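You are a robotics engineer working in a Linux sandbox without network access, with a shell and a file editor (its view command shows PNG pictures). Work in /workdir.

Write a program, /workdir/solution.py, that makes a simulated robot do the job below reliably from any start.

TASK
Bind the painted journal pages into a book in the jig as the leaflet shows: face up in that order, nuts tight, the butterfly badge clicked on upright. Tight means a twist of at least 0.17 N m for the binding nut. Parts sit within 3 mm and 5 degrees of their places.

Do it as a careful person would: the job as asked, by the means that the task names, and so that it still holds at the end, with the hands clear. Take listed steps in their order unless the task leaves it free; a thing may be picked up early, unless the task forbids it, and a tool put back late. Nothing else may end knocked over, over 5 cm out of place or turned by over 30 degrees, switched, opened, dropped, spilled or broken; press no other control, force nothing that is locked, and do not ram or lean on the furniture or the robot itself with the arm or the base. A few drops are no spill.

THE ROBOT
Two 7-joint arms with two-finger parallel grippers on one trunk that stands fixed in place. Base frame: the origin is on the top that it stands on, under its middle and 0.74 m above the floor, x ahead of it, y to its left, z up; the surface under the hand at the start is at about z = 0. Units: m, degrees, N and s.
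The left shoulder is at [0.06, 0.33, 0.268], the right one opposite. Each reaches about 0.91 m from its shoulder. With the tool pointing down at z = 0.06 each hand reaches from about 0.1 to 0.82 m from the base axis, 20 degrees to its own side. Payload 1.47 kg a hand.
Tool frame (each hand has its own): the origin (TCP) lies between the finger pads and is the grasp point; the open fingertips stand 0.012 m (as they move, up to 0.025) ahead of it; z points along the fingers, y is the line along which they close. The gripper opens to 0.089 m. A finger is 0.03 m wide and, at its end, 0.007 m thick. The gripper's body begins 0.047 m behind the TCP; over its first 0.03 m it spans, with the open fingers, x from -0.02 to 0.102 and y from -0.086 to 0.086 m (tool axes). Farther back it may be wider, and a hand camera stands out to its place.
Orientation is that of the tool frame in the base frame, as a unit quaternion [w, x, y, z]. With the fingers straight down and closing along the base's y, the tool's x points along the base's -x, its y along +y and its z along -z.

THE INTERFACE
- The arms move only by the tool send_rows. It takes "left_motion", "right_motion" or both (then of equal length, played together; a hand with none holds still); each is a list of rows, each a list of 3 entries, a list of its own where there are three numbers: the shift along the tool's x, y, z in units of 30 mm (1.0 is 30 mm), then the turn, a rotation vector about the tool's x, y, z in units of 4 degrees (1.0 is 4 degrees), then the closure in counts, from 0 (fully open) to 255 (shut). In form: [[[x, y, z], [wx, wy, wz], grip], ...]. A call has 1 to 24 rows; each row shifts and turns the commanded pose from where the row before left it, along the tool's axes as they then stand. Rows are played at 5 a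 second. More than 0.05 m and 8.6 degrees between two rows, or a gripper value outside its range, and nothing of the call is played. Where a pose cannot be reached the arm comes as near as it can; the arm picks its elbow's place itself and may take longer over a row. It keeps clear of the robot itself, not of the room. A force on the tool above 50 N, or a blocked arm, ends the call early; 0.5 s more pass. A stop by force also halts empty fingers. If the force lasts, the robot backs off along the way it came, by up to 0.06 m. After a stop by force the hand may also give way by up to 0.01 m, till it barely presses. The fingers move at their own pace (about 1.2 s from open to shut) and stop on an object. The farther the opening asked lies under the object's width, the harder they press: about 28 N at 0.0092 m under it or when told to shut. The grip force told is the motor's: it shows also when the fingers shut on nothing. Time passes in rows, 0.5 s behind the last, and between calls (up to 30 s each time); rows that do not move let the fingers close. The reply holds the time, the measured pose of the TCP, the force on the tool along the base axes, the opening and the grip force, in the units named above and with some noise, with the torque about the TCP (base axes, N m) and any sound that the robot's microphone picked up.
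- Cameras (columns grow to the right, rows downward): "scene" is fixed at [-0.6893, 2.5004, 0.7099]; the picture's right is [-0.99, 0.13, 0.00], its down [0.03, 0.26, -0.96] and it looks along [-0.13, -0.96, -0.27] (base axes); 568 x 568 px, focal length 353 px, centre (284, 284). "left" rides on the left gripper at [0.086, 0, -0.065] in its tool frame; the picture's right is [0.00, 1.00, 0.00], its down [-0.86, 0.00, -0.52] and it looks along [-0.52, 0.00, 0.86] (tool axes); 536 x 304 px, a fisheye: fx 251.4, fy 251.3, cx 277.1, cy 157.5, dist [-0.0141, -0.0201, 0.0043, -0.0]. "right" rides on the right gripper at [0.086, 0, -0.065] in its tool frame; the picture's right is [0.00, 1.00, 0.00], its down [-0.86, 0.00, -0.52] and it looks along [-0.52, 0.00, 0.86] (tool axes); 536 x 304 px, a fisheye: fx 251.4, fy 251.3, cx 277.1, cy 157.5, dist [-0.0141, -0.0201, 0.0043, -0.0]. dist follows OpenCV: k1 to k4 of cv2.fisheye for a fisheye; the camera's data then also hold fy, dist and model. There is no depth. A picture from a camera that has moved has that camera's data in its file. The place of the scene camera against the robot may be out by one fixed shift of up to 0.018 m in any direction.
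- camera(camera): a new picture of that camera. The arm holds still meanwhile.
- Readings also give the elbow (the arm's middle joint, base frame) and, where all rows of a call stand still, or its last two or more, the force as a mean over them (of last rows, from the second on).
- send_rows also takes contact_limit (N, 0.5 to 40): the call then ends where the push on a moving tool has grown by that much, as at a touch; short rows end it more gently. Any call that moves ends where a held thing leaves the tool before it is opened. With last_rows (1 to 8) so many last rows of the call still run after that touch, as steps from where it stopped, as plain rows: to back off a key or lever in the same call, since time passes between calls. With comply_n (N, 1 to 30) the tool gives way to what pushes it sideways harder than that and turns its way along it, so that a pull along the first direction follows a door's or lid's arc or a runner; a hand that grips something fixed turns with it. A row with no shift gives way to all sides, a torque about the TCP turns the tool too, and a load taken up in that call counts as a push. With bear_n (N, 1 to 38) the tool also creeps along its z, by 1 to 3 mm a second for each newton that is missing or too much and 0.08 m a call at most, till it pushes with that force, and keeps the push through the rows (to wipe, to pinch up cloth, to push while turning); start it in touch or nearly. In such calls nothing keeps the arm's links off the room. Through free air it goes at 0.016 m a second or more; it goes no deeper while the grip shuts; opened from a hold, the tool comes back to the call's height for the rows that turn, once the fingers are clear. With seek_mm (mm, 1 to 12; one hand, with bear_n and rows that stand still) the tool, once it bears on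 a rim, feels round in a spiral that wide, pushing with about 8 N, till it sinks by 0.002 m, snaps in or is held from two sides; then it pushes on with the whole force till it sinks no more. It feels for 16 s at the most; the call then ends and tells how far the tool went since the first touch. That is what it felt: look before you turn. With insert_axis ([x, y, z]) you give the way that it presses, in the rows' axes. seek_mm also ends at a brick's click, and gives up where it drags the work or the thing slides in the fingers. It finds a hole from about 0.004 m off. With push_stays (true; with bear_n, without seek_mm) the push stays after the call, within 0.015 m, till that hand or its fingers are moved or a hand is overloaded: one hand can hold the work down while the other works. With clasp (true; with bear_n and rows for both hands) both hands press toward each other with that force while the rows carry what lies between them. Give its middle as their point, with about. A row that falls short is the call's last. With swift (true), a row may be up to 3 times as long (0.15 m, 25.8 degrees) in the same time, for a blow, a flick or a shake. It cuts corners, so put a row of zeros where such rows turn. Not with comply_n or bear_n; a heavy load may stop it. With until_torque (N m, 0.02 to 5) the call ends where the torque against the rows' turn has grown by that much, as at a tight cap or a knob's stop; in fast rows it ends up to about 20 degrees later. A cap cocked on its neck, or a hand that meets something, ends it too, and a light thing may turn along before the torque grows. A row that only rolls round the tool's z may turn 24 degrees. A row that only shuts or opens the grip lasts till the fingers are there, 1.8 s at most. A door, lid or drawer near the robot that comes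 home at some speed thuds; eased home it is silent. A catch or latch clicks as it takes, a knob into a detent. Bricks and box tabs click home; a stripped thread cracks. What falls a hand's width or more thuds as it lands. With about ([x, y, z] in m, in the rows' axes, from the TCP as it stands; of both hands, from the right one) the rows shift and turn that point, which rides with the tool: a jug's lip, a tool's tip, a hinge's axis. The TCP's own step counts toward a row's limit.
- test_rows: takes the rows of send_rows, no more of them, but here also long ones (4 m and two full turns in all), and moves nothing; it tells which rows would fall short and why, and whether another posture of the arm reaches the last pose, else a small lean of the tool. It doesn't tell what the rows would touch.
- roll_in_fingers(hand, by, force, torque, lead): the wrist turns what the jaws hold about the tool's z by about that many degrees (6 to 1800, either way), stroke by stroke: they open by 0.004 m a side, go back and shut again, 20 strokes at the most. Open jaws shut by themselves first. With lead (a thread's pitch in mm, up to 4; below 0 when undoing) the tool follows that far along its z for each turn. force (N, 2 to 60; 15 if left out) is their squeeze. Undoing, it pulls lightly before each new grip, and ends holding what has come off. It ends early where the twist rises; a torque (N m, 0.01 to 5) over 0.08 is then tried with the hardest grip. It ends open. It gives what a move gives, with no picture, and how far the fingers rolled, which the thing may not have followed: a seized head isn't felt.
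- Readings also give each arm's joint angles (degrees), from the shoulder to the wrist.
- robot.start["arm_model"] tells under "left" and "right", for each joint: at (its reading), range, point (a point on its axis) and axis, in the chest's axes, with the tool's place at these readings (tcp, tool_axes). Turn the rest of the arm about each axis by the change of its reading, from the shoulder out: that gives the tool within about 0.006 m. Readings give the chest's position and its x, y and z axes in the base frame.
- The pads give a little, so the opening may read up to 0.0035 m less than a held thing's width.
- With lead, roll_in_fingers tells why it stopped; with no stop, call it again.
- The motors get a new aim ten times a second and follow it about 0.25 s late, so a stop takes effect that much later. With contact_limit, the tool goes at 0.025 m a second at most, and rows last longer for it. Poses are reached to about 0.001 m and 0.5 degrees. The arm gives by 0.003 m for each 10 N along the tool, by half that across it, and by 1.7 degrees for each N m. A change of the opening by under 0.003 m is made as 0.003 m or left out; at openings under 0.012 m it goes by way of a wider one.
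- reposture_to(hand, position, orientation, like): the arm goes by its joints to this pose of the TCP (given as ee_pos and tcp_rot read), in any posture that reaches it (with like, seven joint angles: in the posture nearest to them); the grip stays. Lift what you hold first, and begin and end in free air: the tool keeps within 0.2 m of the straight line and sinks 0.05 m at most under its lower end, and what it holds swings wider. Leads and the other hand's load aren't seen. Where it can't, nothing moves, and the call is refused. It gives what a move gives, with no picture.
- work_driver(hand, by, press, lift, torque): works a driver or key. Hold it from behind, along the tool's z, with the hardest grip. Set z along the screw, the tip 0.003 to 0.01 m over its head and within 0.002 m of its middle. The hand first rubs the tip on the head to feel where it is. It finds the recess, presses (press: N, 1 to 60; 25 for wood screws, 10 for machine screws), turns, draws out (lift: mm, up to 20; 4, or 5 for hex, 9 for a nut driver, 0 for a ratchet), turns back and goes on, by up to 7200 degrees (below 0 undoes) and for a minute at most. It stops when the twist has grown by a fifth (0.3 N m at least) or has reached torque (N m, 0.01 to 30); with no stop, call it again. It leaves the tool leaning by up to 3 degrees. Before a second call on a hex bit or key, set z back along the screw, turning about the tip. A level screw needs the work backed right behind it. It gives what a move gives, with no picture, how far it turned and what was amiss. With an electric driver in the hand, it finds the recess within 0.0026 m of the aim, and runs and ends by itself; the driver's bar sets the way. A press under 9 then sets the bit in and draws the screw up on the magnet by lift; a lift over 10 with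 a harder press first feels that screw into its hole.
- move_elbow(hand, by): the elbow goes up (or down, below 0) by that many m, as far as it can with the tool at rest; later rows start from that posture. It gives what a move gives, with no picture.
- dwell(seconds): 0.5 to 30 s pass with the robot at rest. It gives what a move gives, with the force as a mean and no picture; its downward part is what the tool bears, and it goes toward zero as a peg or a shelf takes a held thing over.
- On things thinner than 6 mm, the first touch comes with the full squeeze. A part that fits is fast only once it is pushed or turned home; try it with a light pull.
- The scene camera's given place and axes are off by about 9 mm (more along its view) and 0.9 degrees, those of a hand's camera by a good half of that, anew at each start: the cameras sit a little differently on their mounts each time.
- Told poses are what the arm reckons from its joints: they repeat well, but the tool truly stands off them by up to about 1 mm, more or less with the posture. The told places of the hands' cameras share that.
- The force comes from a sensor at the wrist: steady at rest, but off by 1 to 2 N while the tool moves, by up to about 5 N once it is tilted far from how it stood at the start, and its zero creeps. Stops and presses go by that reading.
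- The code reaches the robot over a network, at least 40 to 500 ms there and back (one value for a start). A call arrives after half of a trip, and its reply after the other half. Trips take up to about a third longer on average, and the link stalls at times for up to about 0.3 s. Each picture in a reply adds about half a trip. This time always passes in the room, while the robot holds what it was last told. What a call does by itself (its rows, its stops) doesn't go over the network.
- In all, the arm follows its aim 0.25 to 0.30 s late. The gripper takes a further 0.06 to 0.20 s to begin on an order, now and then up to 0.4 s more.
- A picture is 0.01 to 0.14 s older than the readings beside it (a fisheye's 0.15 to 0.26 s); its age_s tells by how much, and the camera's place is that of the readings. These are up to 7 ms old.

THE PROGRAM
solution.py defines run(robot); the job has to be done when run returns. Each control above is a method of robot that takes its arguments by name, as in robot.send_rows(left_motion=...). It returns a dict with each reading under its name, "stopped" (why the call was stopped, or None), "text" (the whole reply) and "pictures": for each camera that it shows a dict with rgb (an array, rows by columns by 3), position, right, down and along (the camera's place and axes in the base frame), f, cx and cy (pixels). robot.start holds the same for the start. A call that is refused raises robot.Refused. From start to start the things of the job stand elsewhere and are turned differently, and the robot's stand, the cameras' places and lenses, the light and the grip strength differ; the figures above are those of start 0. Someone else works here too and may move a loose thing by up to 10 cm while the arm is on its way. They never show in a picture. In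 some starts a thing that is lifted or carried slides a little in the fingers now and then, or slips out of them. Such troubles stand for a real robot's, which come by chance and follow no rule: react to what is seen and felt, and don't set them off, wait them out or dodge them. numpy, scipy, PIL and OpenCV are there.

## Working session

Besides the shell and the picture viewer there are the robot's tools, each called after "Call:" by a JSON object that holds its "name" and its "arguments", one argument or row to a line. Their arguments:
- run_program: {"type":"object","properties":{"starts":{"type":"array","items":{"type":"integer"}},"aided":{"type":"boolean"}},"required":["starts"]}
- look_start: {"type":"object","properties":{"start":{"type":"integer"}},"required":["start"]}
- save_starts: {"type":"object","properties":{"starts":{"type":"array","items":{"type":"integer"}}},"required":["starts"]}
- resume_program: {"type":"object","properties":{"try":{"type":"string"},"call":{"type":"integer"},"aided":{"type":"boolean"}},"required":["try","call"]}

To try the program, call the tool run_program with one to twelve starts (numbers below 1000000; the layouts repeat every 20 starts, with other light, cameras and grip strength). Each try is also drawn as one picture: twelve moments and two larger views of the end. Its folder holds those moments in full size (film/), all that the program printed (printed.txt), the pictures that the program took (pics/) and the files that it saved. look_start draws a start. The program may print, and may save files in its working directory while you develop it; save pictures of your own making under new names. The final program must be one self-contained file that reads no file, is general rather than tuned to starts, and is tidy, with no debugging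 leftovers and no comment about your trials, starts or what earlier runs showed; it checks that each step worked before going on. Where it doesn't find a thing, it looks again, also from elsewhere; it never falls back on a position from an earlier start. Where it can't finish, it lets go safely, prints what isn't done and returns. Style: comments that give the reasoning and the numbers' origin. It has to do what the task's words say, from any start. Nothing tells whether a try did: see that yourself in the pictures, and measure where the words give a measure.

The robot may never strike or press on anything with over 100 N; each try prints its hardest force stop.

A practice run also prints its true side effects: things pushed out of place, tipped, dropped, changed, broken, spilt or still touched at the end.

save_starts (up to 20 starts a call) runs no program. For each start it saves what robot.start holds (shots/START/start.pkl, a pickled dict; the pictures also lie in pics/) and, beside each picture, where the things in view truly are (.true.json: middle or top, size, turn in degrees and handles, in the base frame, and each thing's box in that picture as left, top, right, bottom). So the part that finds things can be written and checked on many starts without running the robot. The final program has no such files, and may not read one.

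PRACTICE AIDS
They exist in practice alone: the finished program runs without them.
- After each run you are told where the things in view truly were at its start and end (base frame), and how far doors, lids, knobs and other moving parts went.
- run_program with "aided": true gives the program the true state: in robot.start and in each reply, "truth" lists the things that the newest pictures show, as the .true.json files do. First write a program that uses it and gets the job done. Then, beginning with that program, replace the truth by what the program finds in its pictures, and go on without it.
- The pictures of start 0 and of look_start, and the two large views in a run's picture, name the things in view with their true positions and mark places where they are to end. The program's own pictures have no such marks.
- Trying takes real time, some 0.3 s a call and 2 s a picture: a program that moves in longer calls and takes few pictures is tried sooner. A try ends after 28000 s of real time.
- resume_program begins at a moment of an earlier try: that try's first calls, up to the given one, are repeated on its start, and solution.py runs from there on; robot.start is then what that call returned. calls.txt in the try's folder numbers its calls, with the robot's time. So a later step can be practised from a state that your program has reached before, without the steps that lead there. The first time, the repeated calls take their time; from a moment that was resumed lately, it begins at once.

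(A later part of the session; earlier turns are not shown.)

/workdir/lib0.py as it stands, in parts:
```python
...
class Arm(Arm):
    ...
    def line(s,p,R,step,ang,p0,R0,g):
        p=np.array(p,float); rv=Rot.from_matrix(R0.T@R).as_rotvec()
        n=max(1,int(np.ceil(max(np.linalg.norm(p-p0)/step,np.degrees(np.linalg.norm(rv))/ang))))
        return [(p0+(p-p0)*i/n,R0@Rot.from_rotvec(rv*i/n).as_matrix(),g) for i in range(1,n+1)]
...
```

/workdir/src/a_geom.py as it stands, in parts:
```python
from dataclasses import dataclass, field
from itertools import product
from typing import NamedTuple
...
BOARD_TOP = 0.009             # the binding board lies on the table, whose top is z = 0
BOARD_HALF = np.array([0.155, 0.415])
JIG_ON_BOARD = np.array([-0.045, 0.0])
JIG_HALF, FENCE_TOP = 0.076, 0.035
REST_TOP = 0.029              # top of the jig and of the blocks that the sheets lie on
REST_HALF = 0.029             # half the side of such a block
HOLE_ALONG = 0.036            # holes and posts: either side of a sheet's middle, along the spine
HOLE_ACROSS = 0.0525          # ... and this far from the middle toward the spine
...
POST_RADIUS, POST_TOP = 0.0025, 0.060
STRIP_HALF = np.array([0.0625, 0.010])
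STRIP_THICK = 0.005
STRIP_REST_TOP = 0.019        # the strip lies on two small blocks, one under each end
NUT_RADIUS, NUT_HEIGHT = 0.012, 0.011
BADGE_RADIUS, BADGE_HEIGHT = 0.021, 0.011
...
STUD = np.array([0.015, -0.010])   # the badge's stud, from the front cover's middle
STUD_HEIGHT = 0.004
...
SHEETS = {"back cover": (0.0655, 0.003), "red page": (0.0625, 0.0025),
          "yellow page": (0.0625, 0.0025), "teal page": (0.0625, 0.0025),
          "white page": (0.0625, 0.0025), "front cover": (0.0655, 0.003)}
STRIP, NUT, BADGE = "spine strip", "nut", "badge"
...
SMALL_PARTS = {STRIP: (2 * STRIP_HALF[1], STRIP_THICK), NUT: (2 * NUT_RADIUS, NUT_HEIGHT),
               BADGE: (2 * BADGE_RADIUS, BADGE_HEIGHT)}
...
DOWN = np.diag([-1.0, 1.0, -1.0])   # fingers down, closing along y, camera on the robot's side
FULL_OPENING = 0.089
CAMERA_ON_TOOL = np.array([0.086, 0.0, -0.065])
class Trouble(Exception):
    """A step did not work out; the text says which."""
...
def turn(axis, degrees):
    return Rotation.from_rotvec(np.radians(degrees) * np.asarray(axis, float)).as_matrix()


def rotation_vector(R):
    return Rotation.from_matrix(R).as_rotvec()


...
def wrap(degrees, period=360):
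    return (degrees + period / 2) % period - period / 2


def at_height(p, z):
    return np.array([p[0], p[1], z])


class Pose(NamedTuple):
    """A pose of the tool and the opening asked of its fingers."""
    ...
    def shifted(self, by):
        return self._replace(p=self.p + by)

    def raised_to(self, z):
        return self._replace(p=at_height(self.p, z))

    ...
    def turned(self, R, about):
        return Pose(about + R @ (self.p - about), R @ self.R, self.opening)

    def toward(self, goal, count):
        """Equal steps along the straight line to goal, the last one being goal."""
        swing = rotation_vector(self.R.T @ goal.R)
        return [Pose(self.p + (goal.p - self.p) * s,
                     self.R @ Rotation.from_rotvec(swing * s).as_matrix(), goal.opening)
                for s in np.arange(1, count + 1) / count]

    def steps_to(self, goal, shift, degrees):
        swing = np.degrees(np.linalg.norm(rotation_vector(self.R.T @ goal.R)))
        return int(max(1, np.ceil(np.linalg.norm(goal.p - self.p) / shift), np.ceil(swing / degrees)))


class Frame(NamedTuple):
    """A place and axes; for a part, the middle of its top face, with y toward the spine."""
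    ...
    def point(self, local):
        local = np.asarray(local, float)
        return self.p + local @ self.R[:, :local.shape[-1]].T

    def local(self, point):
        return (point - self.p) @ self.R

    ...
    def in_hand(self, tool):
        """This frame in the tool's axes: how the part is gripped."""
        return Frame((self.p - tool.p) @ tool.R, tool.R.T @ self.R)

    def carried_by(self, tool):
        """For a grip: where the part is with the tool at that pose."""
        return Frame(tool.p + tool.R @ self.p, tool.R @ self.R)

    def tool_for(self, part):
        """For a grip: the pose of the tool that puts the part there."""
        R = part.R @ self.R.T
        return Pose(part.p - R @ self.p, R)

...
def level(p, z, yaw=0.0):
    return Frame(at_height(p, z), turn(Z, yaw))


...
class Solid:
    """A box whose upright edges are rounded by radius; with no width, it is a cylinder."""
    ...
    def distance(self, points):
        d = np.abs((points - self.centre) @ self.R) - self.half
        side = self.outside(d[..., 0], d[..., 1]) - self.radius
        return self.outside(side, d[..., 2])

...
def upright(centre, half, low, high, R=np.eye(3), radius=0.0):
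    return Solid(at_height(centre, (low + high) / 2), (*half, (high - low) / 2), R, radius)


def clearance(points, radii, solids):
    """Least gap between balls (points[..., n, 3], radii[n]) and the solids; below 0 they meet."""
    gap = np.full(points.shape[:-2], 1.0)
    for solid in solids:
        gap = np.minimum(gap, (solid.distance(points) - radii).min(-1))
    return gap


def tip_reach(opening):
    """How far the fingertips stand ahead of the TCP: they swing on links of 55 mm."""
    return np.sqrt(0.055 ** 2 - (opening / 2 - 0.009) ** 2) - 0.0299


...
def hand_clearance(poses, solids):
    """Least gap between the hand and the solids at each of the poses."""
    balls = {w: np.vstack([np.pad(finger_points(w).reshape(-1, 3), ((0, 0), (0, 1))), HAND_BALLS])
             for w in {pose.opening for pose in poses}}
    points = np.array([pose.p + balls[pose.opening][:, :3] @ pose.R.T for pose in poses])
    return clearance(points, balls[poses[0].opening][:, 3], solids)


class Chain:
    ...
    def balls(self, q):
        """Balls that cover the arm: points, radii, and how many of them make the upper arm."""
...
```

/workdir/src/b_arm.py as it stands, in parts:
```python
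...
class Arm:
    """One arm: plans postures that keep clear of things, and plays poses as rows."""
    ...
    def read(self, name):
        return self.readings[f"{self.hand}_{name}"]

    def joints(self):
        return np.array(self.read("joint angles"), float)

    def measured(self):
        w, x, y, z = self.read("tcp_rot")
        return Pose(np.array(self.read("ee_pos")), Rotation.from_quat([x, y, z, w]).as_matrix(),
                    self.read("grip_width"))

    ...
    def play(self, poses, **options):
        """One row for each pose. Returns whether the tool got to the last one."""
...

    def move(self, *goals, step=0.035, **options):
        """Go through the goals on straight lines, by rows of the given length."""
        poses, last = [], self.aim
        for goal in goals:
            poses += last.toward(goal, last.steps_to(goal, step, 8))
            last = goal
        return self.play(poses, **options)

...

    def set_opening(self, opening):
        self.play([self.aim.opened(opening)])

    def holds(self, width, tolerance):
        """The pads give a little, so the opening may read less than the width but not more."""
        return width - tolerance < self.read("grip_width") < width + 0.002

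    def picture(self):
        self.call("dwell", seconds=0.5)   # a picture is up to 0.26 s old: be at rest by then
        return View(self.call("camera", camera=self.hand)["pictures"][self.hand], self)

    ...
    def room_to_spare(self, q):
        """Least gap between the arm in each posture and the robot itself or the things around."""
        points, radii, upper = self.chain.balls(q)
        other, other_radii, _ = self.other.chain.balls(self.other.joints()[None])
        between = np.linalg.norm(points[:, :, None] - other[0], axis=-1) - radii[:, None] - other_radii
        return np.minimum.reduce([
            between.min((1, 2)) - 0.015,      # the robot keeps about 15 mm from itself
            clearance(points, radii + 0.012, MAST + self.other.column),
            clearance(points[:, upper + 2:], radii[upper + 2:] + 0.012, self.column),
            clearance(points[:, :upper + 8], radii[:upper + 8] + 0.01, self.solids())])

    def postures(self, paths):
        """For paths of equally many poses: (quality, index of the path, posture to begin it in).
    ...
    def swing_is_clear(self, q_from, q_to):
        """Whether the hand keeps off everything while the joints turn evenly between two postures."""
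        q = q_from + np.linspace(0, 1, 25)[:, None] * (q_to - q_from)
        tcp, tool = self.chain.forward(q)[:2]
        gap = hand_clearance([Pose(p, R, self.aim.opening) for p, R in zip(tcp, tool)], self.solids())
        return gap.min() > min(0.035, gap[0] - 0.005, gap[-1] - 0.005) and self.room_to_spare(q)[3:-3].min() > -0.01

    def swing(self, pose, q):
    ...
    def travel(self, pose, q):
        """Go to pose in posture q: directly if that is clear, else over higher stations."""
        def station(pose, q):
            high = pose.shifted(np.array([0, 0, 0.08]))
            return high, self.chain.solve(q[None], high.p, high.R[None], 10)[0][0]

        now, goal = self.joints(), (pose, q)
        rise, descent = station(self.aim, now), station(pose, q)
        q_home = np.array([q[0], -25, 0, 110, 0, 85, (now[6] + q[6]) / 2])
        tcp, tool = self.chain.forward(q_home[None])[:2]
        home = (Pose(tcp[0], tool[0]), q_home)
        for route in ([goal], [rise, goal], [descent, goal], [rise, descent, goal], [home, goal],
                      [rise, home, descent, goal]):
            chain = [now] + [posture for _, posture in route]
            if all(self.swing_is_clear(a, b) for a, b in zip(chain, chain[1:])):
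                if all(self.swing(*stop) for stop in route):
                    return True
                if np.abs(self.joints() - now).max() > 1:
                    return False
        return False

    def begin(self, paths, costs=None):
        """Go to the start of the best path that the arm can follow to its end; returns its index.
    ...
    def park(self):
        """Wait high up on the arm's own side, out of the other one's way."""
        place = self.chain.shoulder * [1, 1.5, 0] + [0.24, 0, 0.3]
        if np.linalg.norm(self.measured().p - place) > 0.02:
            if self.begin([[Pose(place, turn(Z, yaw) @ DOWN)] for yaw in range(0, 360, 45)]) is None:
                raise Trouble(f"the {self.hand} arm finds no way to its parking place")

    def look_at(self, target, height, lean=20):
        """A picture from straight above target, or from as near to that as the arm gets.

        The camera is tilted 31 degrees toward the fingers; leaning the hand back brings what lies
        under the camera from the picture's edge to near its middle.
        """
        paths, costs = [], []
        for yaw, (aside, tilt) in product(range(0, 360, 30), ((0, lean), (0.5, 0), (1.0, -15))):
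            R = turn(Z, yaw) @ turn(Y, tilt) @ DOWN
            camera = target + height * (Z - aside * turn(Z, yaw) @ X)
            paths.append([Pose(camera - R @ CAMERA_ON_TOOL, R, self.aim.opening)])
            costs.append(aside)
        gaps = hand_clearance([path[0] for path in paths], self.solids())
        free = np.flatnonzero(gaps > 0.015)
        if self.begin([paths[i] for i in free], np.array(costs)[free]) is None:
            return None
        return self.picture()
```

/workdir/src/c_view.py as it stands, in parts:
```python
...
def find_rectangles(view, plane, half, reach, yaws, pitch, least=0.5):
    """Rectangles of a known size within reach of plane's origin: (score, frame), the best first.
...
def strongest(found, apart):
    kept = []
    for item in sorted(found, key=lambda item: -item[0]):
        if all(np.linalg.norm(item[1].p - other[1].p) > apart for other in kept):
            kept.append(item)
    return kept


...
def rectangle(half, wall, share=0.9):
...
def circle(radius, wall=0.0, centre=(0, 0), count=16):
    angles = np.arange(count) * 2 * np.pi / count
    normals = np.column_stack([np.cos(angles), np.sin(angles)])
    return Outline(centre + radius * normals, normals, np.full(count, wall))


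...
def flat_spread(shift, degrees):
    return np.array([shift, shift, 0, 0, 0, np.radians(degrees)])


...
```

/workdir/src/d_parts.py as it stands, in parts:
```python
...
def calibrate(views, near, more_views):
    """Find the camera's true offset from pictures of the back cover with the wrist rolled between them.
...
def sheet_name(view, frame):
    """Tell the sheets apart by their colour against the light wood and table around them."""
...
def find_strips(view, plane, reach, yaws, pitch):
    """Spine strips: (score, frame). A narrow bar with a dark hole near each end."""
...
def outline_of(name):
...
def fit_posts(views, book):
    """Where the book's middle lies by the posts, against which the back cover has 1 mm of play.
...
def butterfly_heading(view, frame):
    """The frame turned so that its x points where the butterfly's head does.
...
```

```bash
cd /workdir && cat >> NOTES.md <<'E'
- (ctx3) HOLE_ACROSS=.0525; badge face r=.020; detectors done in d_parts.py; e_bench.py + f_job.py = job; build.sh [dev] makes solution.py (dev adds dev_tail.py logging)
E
python3 - <<'E'
b=open('src/b_arm.py').read()
i=b.index('    def move(self, *goals'); j=b.index('    def set_opening')
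b=b[:i]+'''    def line(self, goals, step):
        poses, last = [], self.aim
        for goal in goals:
            poses += last.toward(goal, last.steps_to(goal, step, 8))
            last = goal
        return poses

    def move(self, *goals, step=0.03):
        """Go through the goals on straight lines, by rows of the given length."""
        if not self.play(self.line(goals, step)):
            raise Trouble(f"the {self.hand} hand did not get where it was sent: {self.readings['stopped']}")

    def feel(self, goal, step=0.003):
        """Go toward goal but stop at a touch; returns whether it got there.

        The limit is over twice the 2 N that the sensor is off by in motion.
        """
        return self.play(self.line([goal], step), contact_limit=5)

    def settle(self, goal):
        """Go to goal and take out the half millimetre of backlash that the readings then show."""
        self.move(goal, step=0.01)
        self.play([self.aim.shifted(goal.p - self.measured().p)] * 2)

'''+b[j:]
b=b.replace('''        return gap.min() > min(0.035, gap[0] - 0.005, gap[-1] - 0.005) and self.room_to_spare(q)[3:-3].min() > -0.01
''','''        points, radii, upper = self.chain.balls(q)
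        links = clearance(points[:, :upper + 8], radii[:upper + 8], self.solids())
        return gap.min() > min(0.035, gap[0] - 0.005, gap[-1] - 0.005) and links.min() > 0.005
''')
b=b.replace('"""Whether the hand keeps off everything while the joints turn evenly between two postures."""','''"""Whether the arm keeps off the things around while its joints turn evenly between two postures.

        The robot refuses a swing that comes too near itself.
        """''')
b=b.replace('''        now, goal = self.joints(), (pose, q)
''','''        now, goal = self.joints(), (pose, q)
        if np.abs(q - now).max() < 1 and np.linalg.norm(pose.p - self.aim.p) < 1e-4:
            return True
''')
b=b.replace('place = self.chain.shoulder * [1, 1.5, 0] + [0.24, 0, 0.3]','place = self.chain.shoulder * [1, 1.75, 0] + [0.22, 0, 0.3]')
b=b.replace('''        if self.begin([paths[i] for i in free], np.array(costs)[free]) is None:
            return None
''','''        if self.begin([paths[i] for i in free], np.array(costs)[free]) is None:
            raise Trouble(f"the {self.hand} camera cannot be brought over {target.round(3)}")
''')
open('src/b_arm.py','w').write(b)
E
cat > src/e_bench.py <<'E'


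# ---------------------------------------------------------------------------------------------
# What stands on the table
# ---------------------------------------------------------------------------------------------
@dataclass(eq=False)
class Part:
    name: str
    frame: Frame
    score: float = 0.0

    def solid(self):
        if self.name in SHEETS:
            (half, height), radius = SHEETS[self.name], 0.0
            half = (half, half)
        else:
            width, height = SMALL_PARTS[self.name]
            half, radius = (STRIP_HALF, 0.0) if self.name == STRIP else ((0, 0), width / 2)
        return Solid(self.frame.point([0, 0, -height / 2]), (*half, height / 2), self.frame.R, radius)


class Bench:
    """Where the things were last seen, and the room that they take up."""

    def __init__(self):
        self.jig = None      # its middle, turned with the board
        self.rests = []      # the blocks under the sheets and the strip
        self.loose = []      # parts that lie about
        self.bound = []      # parts that are in the book

    def board(self):
        return upright(self.jig.point(-JIG_ON_BOARD), BOARD_HALF, 0, BOARD_TOP, self.jig.R)

    def grounds(self):
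        """What a part may lie on."""
        table = upright((0.3, 0), (1, 1), -0.1, 0)
        jig = upright(self.jig.p, (JIG_HALF, JIG_HALF), 0, FENCE_TOP, self.jig.R)
        return [table, self.board(), jig, *self.rests, *[part.solid() for part in self.bound if part.name in SHEETS]]

    def surroundings(self):
        """The leaflet leans back by 27 degrees just behind the board; pictures and a rag lie off its ends."""
        lean = self.jig.R @ turn(Y, 27)
        foot = at_height(self.jig.point([0.205, 0]), 0)
        return [Solid(foot + lean @ [0.1, 0, 0.15], (0.1, 0.25, 0.16), lean),
                upright(self.jig.point([0.41, 0]), (0.2, 0.7), 0, 0.02, self.jig.R),
                upright(self.jig.point([0.15, 0.64]), (0.25, 0.2), 0, 0.045, self.jig.R)]

    def solids(self, without=None):
        wall = upright((0.82, 0), (0.1, 1), 0, 1)
        if self.jig is None:   # nothing is found yet: the parts are all low, the leaflet stands at the back
            return [wall, upright((0.3, 0), (1, 1), -0.1, 0), upright((0.3, 0), (0.18, 0.6), 0, POST_TOP),
                    Solid(np.array([0.6, 0, 0.09]), (0.1, 0.4, 0.16), turn(Y, 27))]
        posts = [upright(self.jig.point([x, HOLE_ACROSS]), (0, 0), 0, POST_TOP, radius=0.004)
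                 for x in (-HOLE_ALONG, HOLE_ALONG)]
        parts = [part.solid() for part in self.loose + self.bound if part is not without]
        return [wall, *self.grounds(), *self.surroundings(), *posts, *parts]

    def ground_under(self, p):
        return max(solid.centre[2] + solid.half[2] for solid in self.grounds()
                   if solid.distance(at_height(p, solid.centre[2])) <= 0)

    def book_top(self):
        return max(part.frame.p[2] for part in self.bound if part.name in SHEETS)

    def note_rests(self, part):
        """The blocks are hidden under the part that they carry, so their place is taken from it."""
        frame = part.frame
        if part.name in SHEETS:
            self.rests.append(upright(frame.p, (REST_HALF, REST_HALF), 0, REST_TOP, frame.R))
        elif part.name == STRIP:
            self.rests += [upright(frame.point([x, 0]), (0.005, 0.016), 0, STRIP_REST_TOP, frame.R) for x in (-0.043, 0.043)]

    def explains(self, view, p):
        """Whether what the view shows at p is a painted sheet or one of the things around the board."""
        camera = view.camera().p
        for part in self.loose:
            if part.name in SHEETS:
                near, far = part.frame.local(camera), part.frame.local(p)
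                crossing = near + (far - near) * near[2] / (near[2] - far[2])
                if np.abs(crossing[:2]).max() < SHEETS[part.name][0] + 0.003:
                    return True
        return any(solid.distance(at_height(p, 0.01)) < 0 for solid in self.surroundings())

    def detect(self, view, name, centre, reach):
        """Parts of that name that the view shows within reach of centre, the likeliest first."""
        reach, found = np.broadcast_to(reach, 2), []
        if name in SHEETS:
            half, thick = SHEETS[name]
            plane = level(centre, REST_TOP + thick, self.jig.yaw)
            found = [item for item in find_rectangles(view, plane, np.full(2, half), reach, np.arange(-20, 21, 2.5), 0.002, 0.6)
                     if sheet_name(view, item[1]) == name]
        elif name == STRIP:
            for ground in (STRIP_REST_TOP, BOARD_TOP, self.book_top()):
                found += find_strips(view, level(centre, ground + STRIP_THICK), reach, np.arange(-90, 90, 3), 0.002)
        else:
            finder, height = find_nuts if name == NUT else find_badges, SMALL_PARTS[name][1]
            for ground in (0, BOARD_TOP, REST_TOP, self.book_top()):
                found += [(score, frame) for score, frame in finder(view, level(centre, ground + height), reach)
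                          if any(abs(self.ground_under(frame.point(aside)) - ground) < 0.007
                                 for aside in circle(0.012, count=4).points)]
        if name not in SHEETS:
            found = [item for item in found if not self.explains(view, item[1].p)]
        return [Part(name, frame, score) for score, frame in strongest(found, 0.02)]

    def note(self, parts):
        """Add parts that are not known yet, whether as loose or as bound."""
        for part in sorted(parts, key=lambda part: -part.score):
            same = [other for other in self.loose + self.bound if other.name == part.name]
            apart = 0.02 if part.name == NUT else np.inf
            if all(np.linalg.norm((other.frame.p - part.frame.p)[:2]) > apart for other in same):
                self.loose.append(part)

    def free_places(self):
        """Spots of the bare board with room for a hand, the roomiest near the jig first."""
        grid = self.jig.point(np.array(list(product(np.arange(-0.06, 0.17, 0.02), np.arange(-0.3, 0.31, 0.02)))))
        room = clearance(grid[:, None] * [1, 1, 0] + 0.018 * Z, 0, self.solids()[3:])
        order = np.argsort(0.2 * np.linalg.norm(grid - self.jig.p, axis=1) - np.minimum(room, 0.06))
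        return [at_height(grid[i], BOARD_TOP) for i in order if room[i] > 0.04]


# ---------------------------------------------------------------------------------------------
# Ways to take the parts
# ---------------------------------------------------------------------------------------------
class SheetWay(NamedTuple):
    """The poses by which the hand takes a sheet off its rest, and the grip that comes of it."""
    above: Pose
    before: Pose
    under: Pose
    arc: list
    lifted: Pose
    grip: Frame


# A sheet must not be squeezed edge to edge, and its rest is too low for a level hand. So one finger
# goes under the fore edge from above and tips the sheet up on its rest, until the jaws can shut on
# its faces. Each entry holds: dip of the hand going in, dip when shutting, tip of the sheet
# (degrees), the opening, and how far the finger goes under the edge. Steeper ones need less room.
SCOOPS = [(35, 22, 16, 0.025, 0.016), (41, 23, 16, 0.026, 0.015), (47, 25, 17, 0.028, 0.014), (51, 28, 18, 0.028, 0.013)]
CARRY_DIP = 10   # a sheet is carried spine down by this much, which keeps the knuckle off the board


def sheet_way(part, scoop, along, yaw, side):
    """along: where on the fore edge; yaw: turn of the hand in the sheet's plane; side: of its camera."""
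    (half, thick), sheet = SHEETS[part.name], part.frame
    steep, dip, tip, opening, depth = scoop
    axes, ahead = turn(Z, yaw) @ np.array([-side * X, side * Z, Y]).T, tip_reach(opening) - depth

    def finger_under(edge, dip):
        R = sheet.R @ turn(X, -dip)
        return Pose(edge + R @ [0, -ahead, opening / 2], R @ axes, opening)

    edge, lever = sheet.point([along, -half, -thick]), half + REST_HALF
    under = finger_under(edge - 0.002 * Z, steep)
    before = under.shifted(-0.035 * under.R[:, 2])
    # The sheet creeps 3 mm away as it tips, so the finger goes after it.
    arc = [finger_under(edge + sheet.R @ (lever * (Y - turn(X, -tip * s) @ Y) + 0.003 * s * Y), steep + (dip - steep) * s)
           for s in (1 / 3, 2 / 3, 1)]
    grip = Frame(np.array([-along, ahead + half, thick / 2]) @ axes, axes.T)
    return SheetWay(before.shifted(0.05 * Z), before, under, arc, arc[-1].shifted(0.06 * Z).opened(0), grip)


def sheet_over(place, grip, z):
    """The tool pose that holds a sheet over a place, dipped for carrying, with its holes at height z."""
    R = place.R @ turn(X, -CARRY_DIP)
    return grip.tool_for(Frame(at_height(place.point([0, HOLE_ACROSS]), z) - R @ [0, HOLE_ACROSS, 0], R))


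def letting_go(tool, sheet, half):
    """Open a little, so that the spine drops; dip the lower finger under the fore edge; draw back."""
    opened = tool.opened(0.012)
    across = sheet.local(tool.p)[0]
    dipped = opened.turned(turn(sheet.R[:, 0], -14), sheet.point([across, -half, -0.007])).shifted(-0.008 * Z)
    return opened, dipped, dipped.shifted(-0.025 * turn(Z, sheet.yaw) @ Y)


def grasp_from_above(part, yaw, lean, slide):
    """The open hand round a small part. lean tips it about the closing line; slide is along the pads."""
    width, height = SMALL_PARTS[part.name]
    R = turn(Z, yaw) @ turn(Y, lean) @ DOWN
    # The tips end a little above the part's underside, to take as much of its wall as they can.
    tips = part.frame.p - (height - min(0.0025, height / 4)) * Z + slide * turn(Z, yaw) @ X
    tips[2] += max(0.015 * abs(R[2, 0]) - 0.001, 0)
    return Pose(tips - tip_reach(width) * R[:, 2], R, width + 0.016)
E
cat > src/f_job.py <<'E'


# ---------------------------------------------------------------------------------------------
# The job
# ---------------------------------------------------------------------------------------------
TRIES = 6
CARRY_HEIGHT = 0.105   # of the TCP with a small part: its underside then passes 2 cm over the posts
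TIGHT = 0.24           # N m; the task asks for 0.17, and the pads slip on a nut at about 0.35


class Binder:
    def __init__(self, robot):
        self.bench, readings = Bench(), dict(robot.start)
        self.left, self.right = (Arm(robot, hand, readings, self.bench.solids) for hand in ("left", "right"))
        self.left.other, self.right.other = self.right, self.left
        self.book = {}        # for each arm, where its own camera and joints put the book
        self.lookout = None   # the left hand's pose and posture over the spine, and the book seen from there
        self.held = None      # the arm that holds a part, the part, and the grip
        self.surveys = 0
        self.failures = 0     # of the present step

    # Finding things
    def take_survey(self):
        """Pictures of the whole board and of the table by the robot; each time from other stations."""
        shift, swing = [((0, 0), 0), ((-0.04, 0.06), 25), ((0.02, -0.06), -25)][self.surveys % 3]
        self.surveys += 1
        views = {}
        for arm, side in ((self.left, 1), (self.right, -1)):
            arm.other.park()
            views[arm] = []
            for x, y, yaw in ((0.34, 0.13, 0), (0.34, 0.36, 0), (0.19, 0.12, 180), (0.24, 0.45, 180)):
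                place = np.array([x + shift[0], side * (y + shift[1]), 0.24])
                poses = [Pose(place, turn(Z, yaw + swing + off) @ turn(Y, 8) @ DOWN) for off in (0, -20, 20, -40, 40)]
                if arm.begin([[pose] for pose in poses], [0, 0.3, 0.3, 0.6, 0.6]) is not None:
                    views[arm].append(arm.picture())
        return views

    def note_survey(self, views, names):
        """Sheets come first, as their paintings could be taken for the small parts."""
        self.bench.loose = [part for part in self.bench.loose if part.name not in names]
        for name in sorted(names, key=lambda name: name not in SHEETS):
            self.bench.note([part for view in views[self.left] + views[self.right]
                             for part in self.bench.detect(view, name, view.camera().p, (0.22, 0.3))])

    def calibrate_over(self, arm, near, survey):
        """Roll the wrist over the jig to calibrate the camera, and find the posts with it."""
        arm.other.park()
        arm.lens.offset, centre = np.zeros(6), at_height(near.p, 0.15)
        if arm.begin([[Pose(centre, turn(Z, first + step * k) @ DOWN) for k in range(4)]
                      for first in range(0, 360, 30) for step in (90,)]) is None:
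            raise Trouble(f"the {arm.hand} hand cannot be rolled over the jig")
        views = [arm.picture()]
        for _ in range(3):
            arm.play(arm.aim.toward(arm.aim.turned(turn(Z, 90), centre), 4))
            views.append(arm.picture())
        cover = calibrate(views, near, survey)
        self.book[arm] = cover and fit_posts(views, cover)
        if self.book[arm] is None:
            raise Trouble(f"the {arm.hand} camera does not make out the back cover and its posts")

    def find_everything(self):
        views = self.take_survey()
        all_views = views[self.left] + views[self.right]
        near = find_back_cover(all_views)
        if near is None:
            raise Trouble("the jig with the back cover is not to be seen")
        for arm in (self.right, self.left):
            self.calibrate_over(arm, near, views[arm])
        book = self.book[self.left]
        # The board's long edges tell its turn better than the small cover does.
        board = fit(all_views, rectangle(BOARD_HALF, BOARD_TOP), level(book.point(-JIG_ON_BOARD), BOARD_TOP, book.yaw),
                    flat_spread(0.002, 1), reaches=(5, 4, 4))[0]
        self.bench.jig = level(book.p, REST_TOP, board.yaw)
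        self.bench.bound = [Part("back cover", level(book.p, REST_TOP + SHEETS["back cover"][1], book.yaw))]
        self.note_survey(views, [*list(SHEETS)[1:], *SMALL_PARTS])
        self.bench.rests = []
        for part in self.bench.loose:
            self.bench.note_rests(part)
        self.choose_lookout()

    def choose_lookout(self):
        """Put the left camera over the spine line, where it sees both posts and a sheet above them."""
        book = self.book[self.left]
        camera = at_height(book.point([0, HOLE_ACROSS]), 0.175)
        turns = [book.R @ turn(Z, yaw) @ turn(X, -lean) @ turn(Z, 90) @ DOWN for yaw in (0, -15, 15) for lean in (22, 12)]
        poses = [Pose(camera - R @ CAMERA_ON_TOOL, R, FULL_OPENING) for R in turns]
        index = self.left.begin([[pose] for pose in poses], 0.1 * np.arange(len(poses)))
        if index is None:
            raise Trouble("the left camera cannot be brought over the posts")
        posts = fit_posts([self.left.picture()], book)
        if posts is None:
            raise Trouble("the left camera does not make out the posts")
        self.lookout = poses[index], self.left.joints(), posts

    def known(self, name):
        """The likeliest loose part of that name; with none in mind, the whole table is searched anew."""
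        for search in (False, True):
            if search:
                self.note_survey(self.take_survey(), [name])
            parts = [part for part in self.bench.loose if part.name == name]
            if parts:
                return max(parts, key=lambda part: part.score)
        raise Trouble(f"no {name} is to be seen")

    def examine(self, arm, part):
        """Look at a part from right above, and note its exact place. It may have been moved by 10 cm."""
        bench = self.bench
        arm.other.park()
        for _ in range(3):
            aimed = part.frame.p
            view = arm.look_at(aimed, 0.2 if part.name in SHEETS else 0.16)
            taken = [other.frame.p for other in bench.bound if other.name == part.name]
            seen = [other for other in bench.detect(view, part.name, aimed, 0.12)
                    if all(np.linalg.norm((other.frame.p - p)[:2]) > 0.015 for p in taken)]
            if not seen:
                bench.loose.remove(part)
                raise Trouble(f"the {part.name} is not where it was last seen")
            part.frame = max(seen, key=lambda other: other.score - 5 * np.linalg.norm(other.frame.p - aimed)).frame
            if np.linalg.norm((part.frame.p - aimed)[:2]) < 0.03:
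                break
        if part.name in (NUT, BADGE):
            part.frame = level(part.frame.p, bench.ground_under(part.frame.p) + SMALL_PARTS[part.name][1])
        part.frame = fit([view], outline_of(part.name), part.frame, flat_spread(0.003, 2))[0]
        if part.name == BADGE:
            part.frame = butterfly_heading(view, part.frame)
        # A nut may have lain hidden, or have been moved to where the fingers are to go.
        bench.loose = [other for other in bench.loose if other is part or other.name != part.name
                       or np.linalg.norm((other.frame.p - part.frame.p)[:2]) > 0.02]
        bench.note(bench.detect(view, NUT, aimed, 0.12))

    def check_still_there(self, arm, part):
        """A last look from just above the part: someone may have moved it while the arm was on its way."""
        view = arm.picture()
        if part.name in SHEETS:
            frame, share, _ = fit([view], outline_of(part.name), part.frame, flat_spread(0.003, 1), reaches=(5, 3, 2))
            there = share > 0.2 and np.linalg.norm(frame.p - part.frame.p) < 0.004
        else:
            there = any(np.linalg.norm((other.frame.p - part.frame.p)[:2]) < 0.008
                        for other in self.bench.detect(view, part.name, part.frame.p, 0.012))
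        if not there:
            raise Trouble(f"the {part.name} no longer shows where it was")

    def variety(self, count):
        """Costs that make each new attempt at a step prefer other ways than the last one did."""
        return np.random.default_rng(self.failures).uniform(0, 0.15 * min(self.failures, 3), count)

    def check_hold(self):
        arm, part, _ = self.held
        width = SHEETS[part.name][1] + 0.001 if part.name in SHEETS else SMALL_PARTS[part.name][0]
        if not arm.holds(width, min(0.0035, 0.7 * width)):
            raise Trouble(f"the {arm.hand} hand does not hold the {part.name}")

    # Sheets
    def sheet_ways(self, part):
        """The ways to take a sheet and lay it on the posts that keep the hand clear, with their costs."""
        book, solids = self.book[self.right], self.bench.solids(without=part)
        half, ways = SHEETS[part.name][0], []
        for (rank, scoop), along, yaw, side in product(enumerate(SCOOPS), (0, -0.025, 0.025, -0.047, 0.047),
                                                       (0, -15, 15, -30, 30), (1, -1)):
            way = sheet_way(part, scoop, along, yaw, side)
            low = sheet_over(book, way.grip, 0.048)
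            release = letting_go(low, way.grip.carried_by(low), half)
            poses = [way.above, way.before, *way.before.toward(way.under, 3), *way.arc, low, *release]
            gap = hand_clearance(poses, solids).min()
            if gap > 0.0015:
                waiting = sheet_over(book, way.grip, 0.11).shifted(book.R @ [0.03, -0.05, 0])
                path = [way.above, way.under, way.arc[-1], way.lifted, waiting, low, release[-1]]
                ways.append((0.12 * rank + 5 * abs(along) + abs(yaw) / 60 - 60 * min(gap, 0.004), way, path))
        return sorted(ways, key=lambda item: item[0])[:60]

    def take_sheet(self, name):
        arm, part = self.right, self.known(name)
        self.examine(arm, part)
        ways = self.sheet_ways(part)
        index = arm.begin([path for _, _, path in ways], [cost for cost, _, _ in ways] + self.variety(len(ways)))
        if index is None:
            raise Trouble(f"there is no way to get a finger under the {name}")
        _, way, path = ways[index]
        self.check_still_there(arm, part)
        arm.move(way.above, way.before)
        if not arm.feel(way.under, step=0.005):
            arm.move(way.before)
            raise Trouble(f"the finger met something on its way under the {name}")
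        arm.play(way.arc)   # in three quick rows: tipped slowly, the sheet hops forward on its rest
        arm.set_opening(0)
        self.held = arm, part, way.grip
        self.check_hold()
        arm.move(way.lifted, step=0.02)
        arm.move(path[4])
        self.check_hold()

    def see_held_sheet(self, search):
        """Correct the grip by what the left camera shows of the sheet."""
        arm, part, grip = self.held
        view, tool = self.left.picture(), arm.measured()
        guess, outline = grip.carried_by(tool), outline_of(part.name)
        starts = [guess]
        if search:
            found = find_rectangles(view, guess, np.full(2, SHEETS[part.name][0]), np.full(2, 0.02), np.arange(-12, 13, 1.5), 0.001, 0.2)
            starts += [frame for _, frame in found[:3]]
        spread = np.array([0.003, 0.003, 0.003, 0.02, 0.02, 0.03])
        frame, share, _ = max((fit([view], outline, start, spread, reaches=(6, 3, 2, 1.5)) for start in starts), key=lambda r: r[1])
        if share < 0.4:
            raise Trouble(f"the left camera does not make out the {part.name} in the hand")
        self.held = arm, part, frame.in_hand(tool)
        return frame

    def thread_sheet(self):
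        """Bring the held sheet's holes over the posts and lower it onto them, all by sight.

        The sheet gives in the pinch, so the wrist cannot feel whether the posts have gone in.
        """
        arm, part, grip = self.held
        pose, posture, book = self.lookout
        part.frame = grip.carried_by(arm.aim)   # the left arm is to keep clear of it
        if not self.left.travel(pose, posture):
            raise Trouble("the left camera cannot be brought over the posts")
        arm.move(sheet_over(book, grip, POST_TOP + 0.018))
        self.see_held_sheet(search=True)
        holes = np.array([[-HOLE_ALONG, HOLE_ACROSS], [HOLE_ALONG, HOLE_ACROSS]])
        for _ in range(4):
            arm.settle(sheet_over(book, self.held[2], POST_TOP + 0.007))
            miss = self.see_held_sheet(search=False).point(holes) - book.point(holes)
            if np.linalg.norm(miss[:, :2], axis=1).max() < 0.0005:   # the holes have 1 mm to spare
                break
        else:
            raise Trouble(f"the holes of the {part.name} do not come to rest over the posts")
        grip, over = self.held[2], arm.aim
        arm.feel(over.shifted(-0.011 * Z), step=0.002)
        if self.see_held_sheet(search=False).point(holes)[:, 2].max() > POST_TOP - 0.001:
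            self.held = arm, part, grip
            arm.move(over.shifted(0.01 * Z))
            raise Trouble(f"the {part.name} did not go onto the posts")
        arm.feel(over.shifted(-0.019 * Z), step=0.002)

    def release_sheet(self):
        arm, part, grip = self.held
        part.frame = grip.carried_by(arm.aim)
        opened, dipped, back = letting_go(arm.aim, part.frame, SHEETS[part.name][0])
        self.held = None
        arm.set_opening(opened.opening)
        arm.feel(dipped, step=0.002)
        arm.feel(back, step=0.005)
        arm.move(arm.aim.shifted(turn(Z, part.frame.yaw) @ [0, -0.015, 0.08]))
        return part

    def bind_sheet(self, name):
        if self.held is None:
            self.take_sheet(name)
        self.thread_sheet()
        part = self.release_sheet()
        book, view = self.lookout[2], self.left.picture()
        place = level(book.p, self.bench.book_top() + SHEETS[name][1], book.yaw)
        frame, share, _ = fit([view], outline_of(name), place, np.array([0.002, 0.002, 0.003, 0.03, 0.03, 0.02]))
        if share < 0.3 or np.linalg.norm(frame.p - place.p) > 0.003 or sheet_name(view, frame) != name:
            raise Trouble(f"the {name} does not lie flat on the posts")
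        self.add_to_book(part, place)

    def add_to_book(self, part, place):
        self.bench.loose = [other for other in self.bench.loose if other is not part]
        self.bench.bound.append(Part(part.name, place))

    # Small parts
    def small_ways(self, part, places, awkward):
        """Paths (over the part, at it, lifted, over a place, at it) that keep the hand clear, with costs.

        With awkward, the hand may also lean and take the part with one side of its pads.
        """
        solids, ways = self.bench.solids(without=part), []
        width, height = SMALL_PARTS[part.name]
        walls = [solid for solid in solids if solid.distance(part.frame.p - height * Z) > 0.001]
        yaws = np.arange(0, 360, 30) + self.bench.jig.yaw
        if part.name == STRIP or self.may_lean(part):
            yaws = np.array([0, 180]) + (part.frame.yaw if part.name == STRIP else self.bench.jig.yaw)
        for yaw, lean, slide in product(yaws, (0, -15, 15, -30, 30) if awkward else (0,),
                                        (0, -0.005, 0.005, -0.009, 0.009) if awkward else (0,)):
            grasp = grasp_from_above(part, yaw, lean, slide)
            poses = [grasp.shifted(0.012 * k * Z) for k in range(4)] + [grasp.opened(width)]
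            if hand_clearance(poses, solids).min() < 0.0008:
                continue
            grip, gap = part.frame.in_hand(grasp), hand_clearance(poses, walls).min()
            for rank, place in enumerate(places):
                end = grip.tool_for(place)
                if hand_clearance([end.opened(grasp.opening)], solids)[0] > 0.0008:
                    swing = np.linalg.norm(rotation_vector(grasp.R.T @ end.R))
                    cost = abs(lean) / 60 + 20 * abs(slide) + 0.05 * swing + 0.01 * rank - 50 * min(gap, 0.008)
                    ways.append((cost, [poses[-2], grasp, grasp.raised_to(CARRY_HEIGHT).opened(0), end.raised_to(CARRY_HEIGHT), end]))
        return sorted(ways, key=lambda item: item[0])[:80]

    def may_lean(self, part):
        """A nut up to about 13 mm off the board can lie aslant on its edge."""
        return part.name == NUT and 0 < self.bench.board().distance(at_height(part.frame.p, BOARD_TOP / 2)) < 0.018

    def able_arm(self, part, places, awkward=False):
        """An arm that can take the part to one of the places, if there is one."""
        for arm in (self.right, self.left):
            arm.other.park()
            paths = [path for _, path in self.small_ways(part, places(arm), awkward)]
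            if paths and arm.postures(paths):
                return arm
        return None

    def carry(self, arm, part, places, awkward=False):
        """Take a small part from above and bring it over one of the places; returns that place."""
        ways = self.small_ways(part, places, awkward)
        index = arm.begin([path for _, path in ways], [cost for cost, _ in ways] + self.variety(len(ways)))
        if index is None:
            raise Trouble(f"the {arm.hand} hand has no way to take the {part.name}")
        above, grasp, lifted, over, end = ways[index][1]
        self.check_still_there(arm, part)
        arm.move(above, grasp.shifted(0.015 * Z))
        if not arm.feel(grasp) and np.linalg.norm(arm.aim.p - grasp.p) > 0.003:
            raise Trouble(f"the fingers met something on their way down to the {part.name}")
        arm.set_opening(0)
        self.held = arm, part, part.frame.in_hand(arm.aim)
        self.check_hold()
        arm.move(lifted, step=0.015)
        arm.move(over, step=0.025)
        self.check_hold()
        return self.held[2].carried_by(end)

    def see_held_part(self):
        """Correct the grip by what the hand's own camera shows: a part may slide or turn between the pads."""
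        arm, part, grip = self.held
        view, tool, outline = arm.picture(), arm.measured(), outline_of(part.name)
        self.check_hold()
        centred = Frame(grip.p * [1, 0, 1], grip.R)   # the jaws centre it along their closing line
        starts = [Frame(centred.p + [dx, 0, dz], centred.R).carried_by(tool) for dx, dz in product((0, -0.003, 0.003), repeat=2)]
        spread = np.array([0.003, 0.003, 0.002, 0.03, 0.03, 0.02])
        frame, share, _ = max((fit([view], outline, start, spread, reaches=(5, 3, 2)) for start in starts), key=lambda r: r[1])
        if share < 0.3:
            raise Trouble(f"the {arm.hand} camera does not make out the {part.name} in the hand")
        if part.name == BADGE:
            frame = butterfly_heading(view, frame)
        self.held = arm, part, frame.in_hand(tool)
        return view

    def let_go(self):
        """Open round the held small part, which stands on something, and rise from it."""
        arm, part, grip = self.held
        part.frame, self.held = grip.carried_by(arm.aim), None
        arm.set_opening(SMALL_PARTS[part.name][0] + 0.012)
        arm.move(arm.aim.shifted(0.04 * Z), step=0.015)

    def set_down(self, place):
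        arm, _, grip = self.held
        low = grip.tool_for(place)
        arm.move(low.raised_to(max(arm.aim.p[2], CARRY_HEIGHT)), low.shifted(0.012 * Z))
        arm.feel(low.shifted(-0.003 * Z), step=0.002)
        self.let_go()

    def spare_places(self, name):
        return [level(p, p[2] + SMALL_PARTS[name][1], yaw) for p in self.bench.free_places()[:1] for yaw in range(0, 360, 45)]

    def fetch(self, name, places):
        """Bring a small part over one of places(arm); returns the arm and that place.

        A part that a plumb hand cannot take to its place is first set down on the open board.
        """
        part = self.known(name)
        for _ in range(2):
            arm = None if self.may_lean(part) else self.able_arm(part, places)
            direct = arm is not None
            arm = arm or self.able_arm(part, lambda arm: self.spare_places(name), awkward=True)
            if arm is None:
                raise Trouble(f"neither hand can take the {name} where it lies")
            self.examine(arm, part)
            if direct and not self.may_lean(part):
                return arm, self.carry(arm, part, places(arm))
            self.set_down(self.carry(arm, part, self.spare_places(name), awkward=True))
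        raise Trouble(f"the {name} cannot be taken to the book")

    def in_book(self, arm, local, top, yaw=0):
        book = self.book[arm]
        return level(book.point(local), top, book.yaw + yaw)

    def seen_at(self, arm, name, place):
        """The part of that name if it lies at the place, by a look from above; else None."""
        arm.other.park()
        view = arm.look_at(place.p, 0.14)
        if name == STRIP:
            found = find_strips(view, place, np.full(2, 0.008), (-3, 0, 3), 0.001)
        else:
            found = (find_nuts if name == NUT else find_badges)(view, place, np.full(2, 0.008))
        if not found:
            return None
        frame = fit([view], outline_of(name), max(found, key=lambda item: item[0])[1], np.array([0.002, 0.002, 0.003, 0, 0, 0.02]))[0]
        if np.linalg.norm((frame.p - place.p)[:2]) > 0.003:
            return None
        return butterfly_heading(view, frame) if name == BADGE else frame

    def bind_strip(self):
        top = self.bench.book_top() + STRIP_THICK
        arm, place = self.fetch(STRIP, lambda arm: [self.in_book(arm, [0, HOLE_ACROSS], top, yaw) for yaw in (0, 180)])
        part, hover = self.held[1], POST_TOP + STRIP_THICK + 0.004
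        # From beside the posts one picture shows both them and the strip, so the camera's errors cancel.
        arm.move(self.held[2].tool_for(level(place.p - 0.03 * self.book[arm].R[:, 1], hover, place.yaw)))
        posts = fit_posts([self.see_held_part()], self.book[arm]) or self.book[arm]
        place = level(posts.point([0, HOLE_ACROSS]), top, posts.yaw + 180 * round((place.yaw - posts.yaw) / 180))
        arm.settle(self.held[2].tool_for(level(place.p, hover, place.yaw)))
        low = arm.aim.shifted((top + 0.001 - hover) * Z)
        if not arm.feel(low, step=0.0015) and arm.aim.p[2] > low.p[2] + 0.003:
            arm.play([arm.aim] * 3, bear_n=5, seek_mm=3)
        if arm.measured().p[2] > low.p[2] + 0.004:
            raise Trouble("the spine strip did not go onto the posts")
        self.let_go()
        frame = self.seen_at(arm, STRIP, place)
        if frame is None or abs(frame.p[2] - top) > 0.003:
            raise Trouble("the spine strip does not lie flat on the posts")
        self.add_to_book(part, place)

    def start_nut(self, post):
        """Set a nut on a post. It sinks about 4 mm before the thread takes."""
        resting = POST_TOP + NUT_HEIGHT
        arm, place = self.fetch(NUT, lambda arm: [self.in_book(arm, post, resting, yaw) for yaw in range(0, 360, 45)])
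        part = self.held[1]
        arm.move(arm.aim.shifted((resting + 0.008 - self.held[2].carried_by(arm.aim).p[2]) * Z))
        self.see_held_part()
        nut = self.held[2].carried_by(arm.aim)
        arm.settle(arm.aim.shifted(self.in_book(arm, post, resting + 0.003).p - nut.p))
        arm.play([arm.aim] * 3, bear_n=6, seek_mm=4)
        self.check_hold()
        self.let_go()
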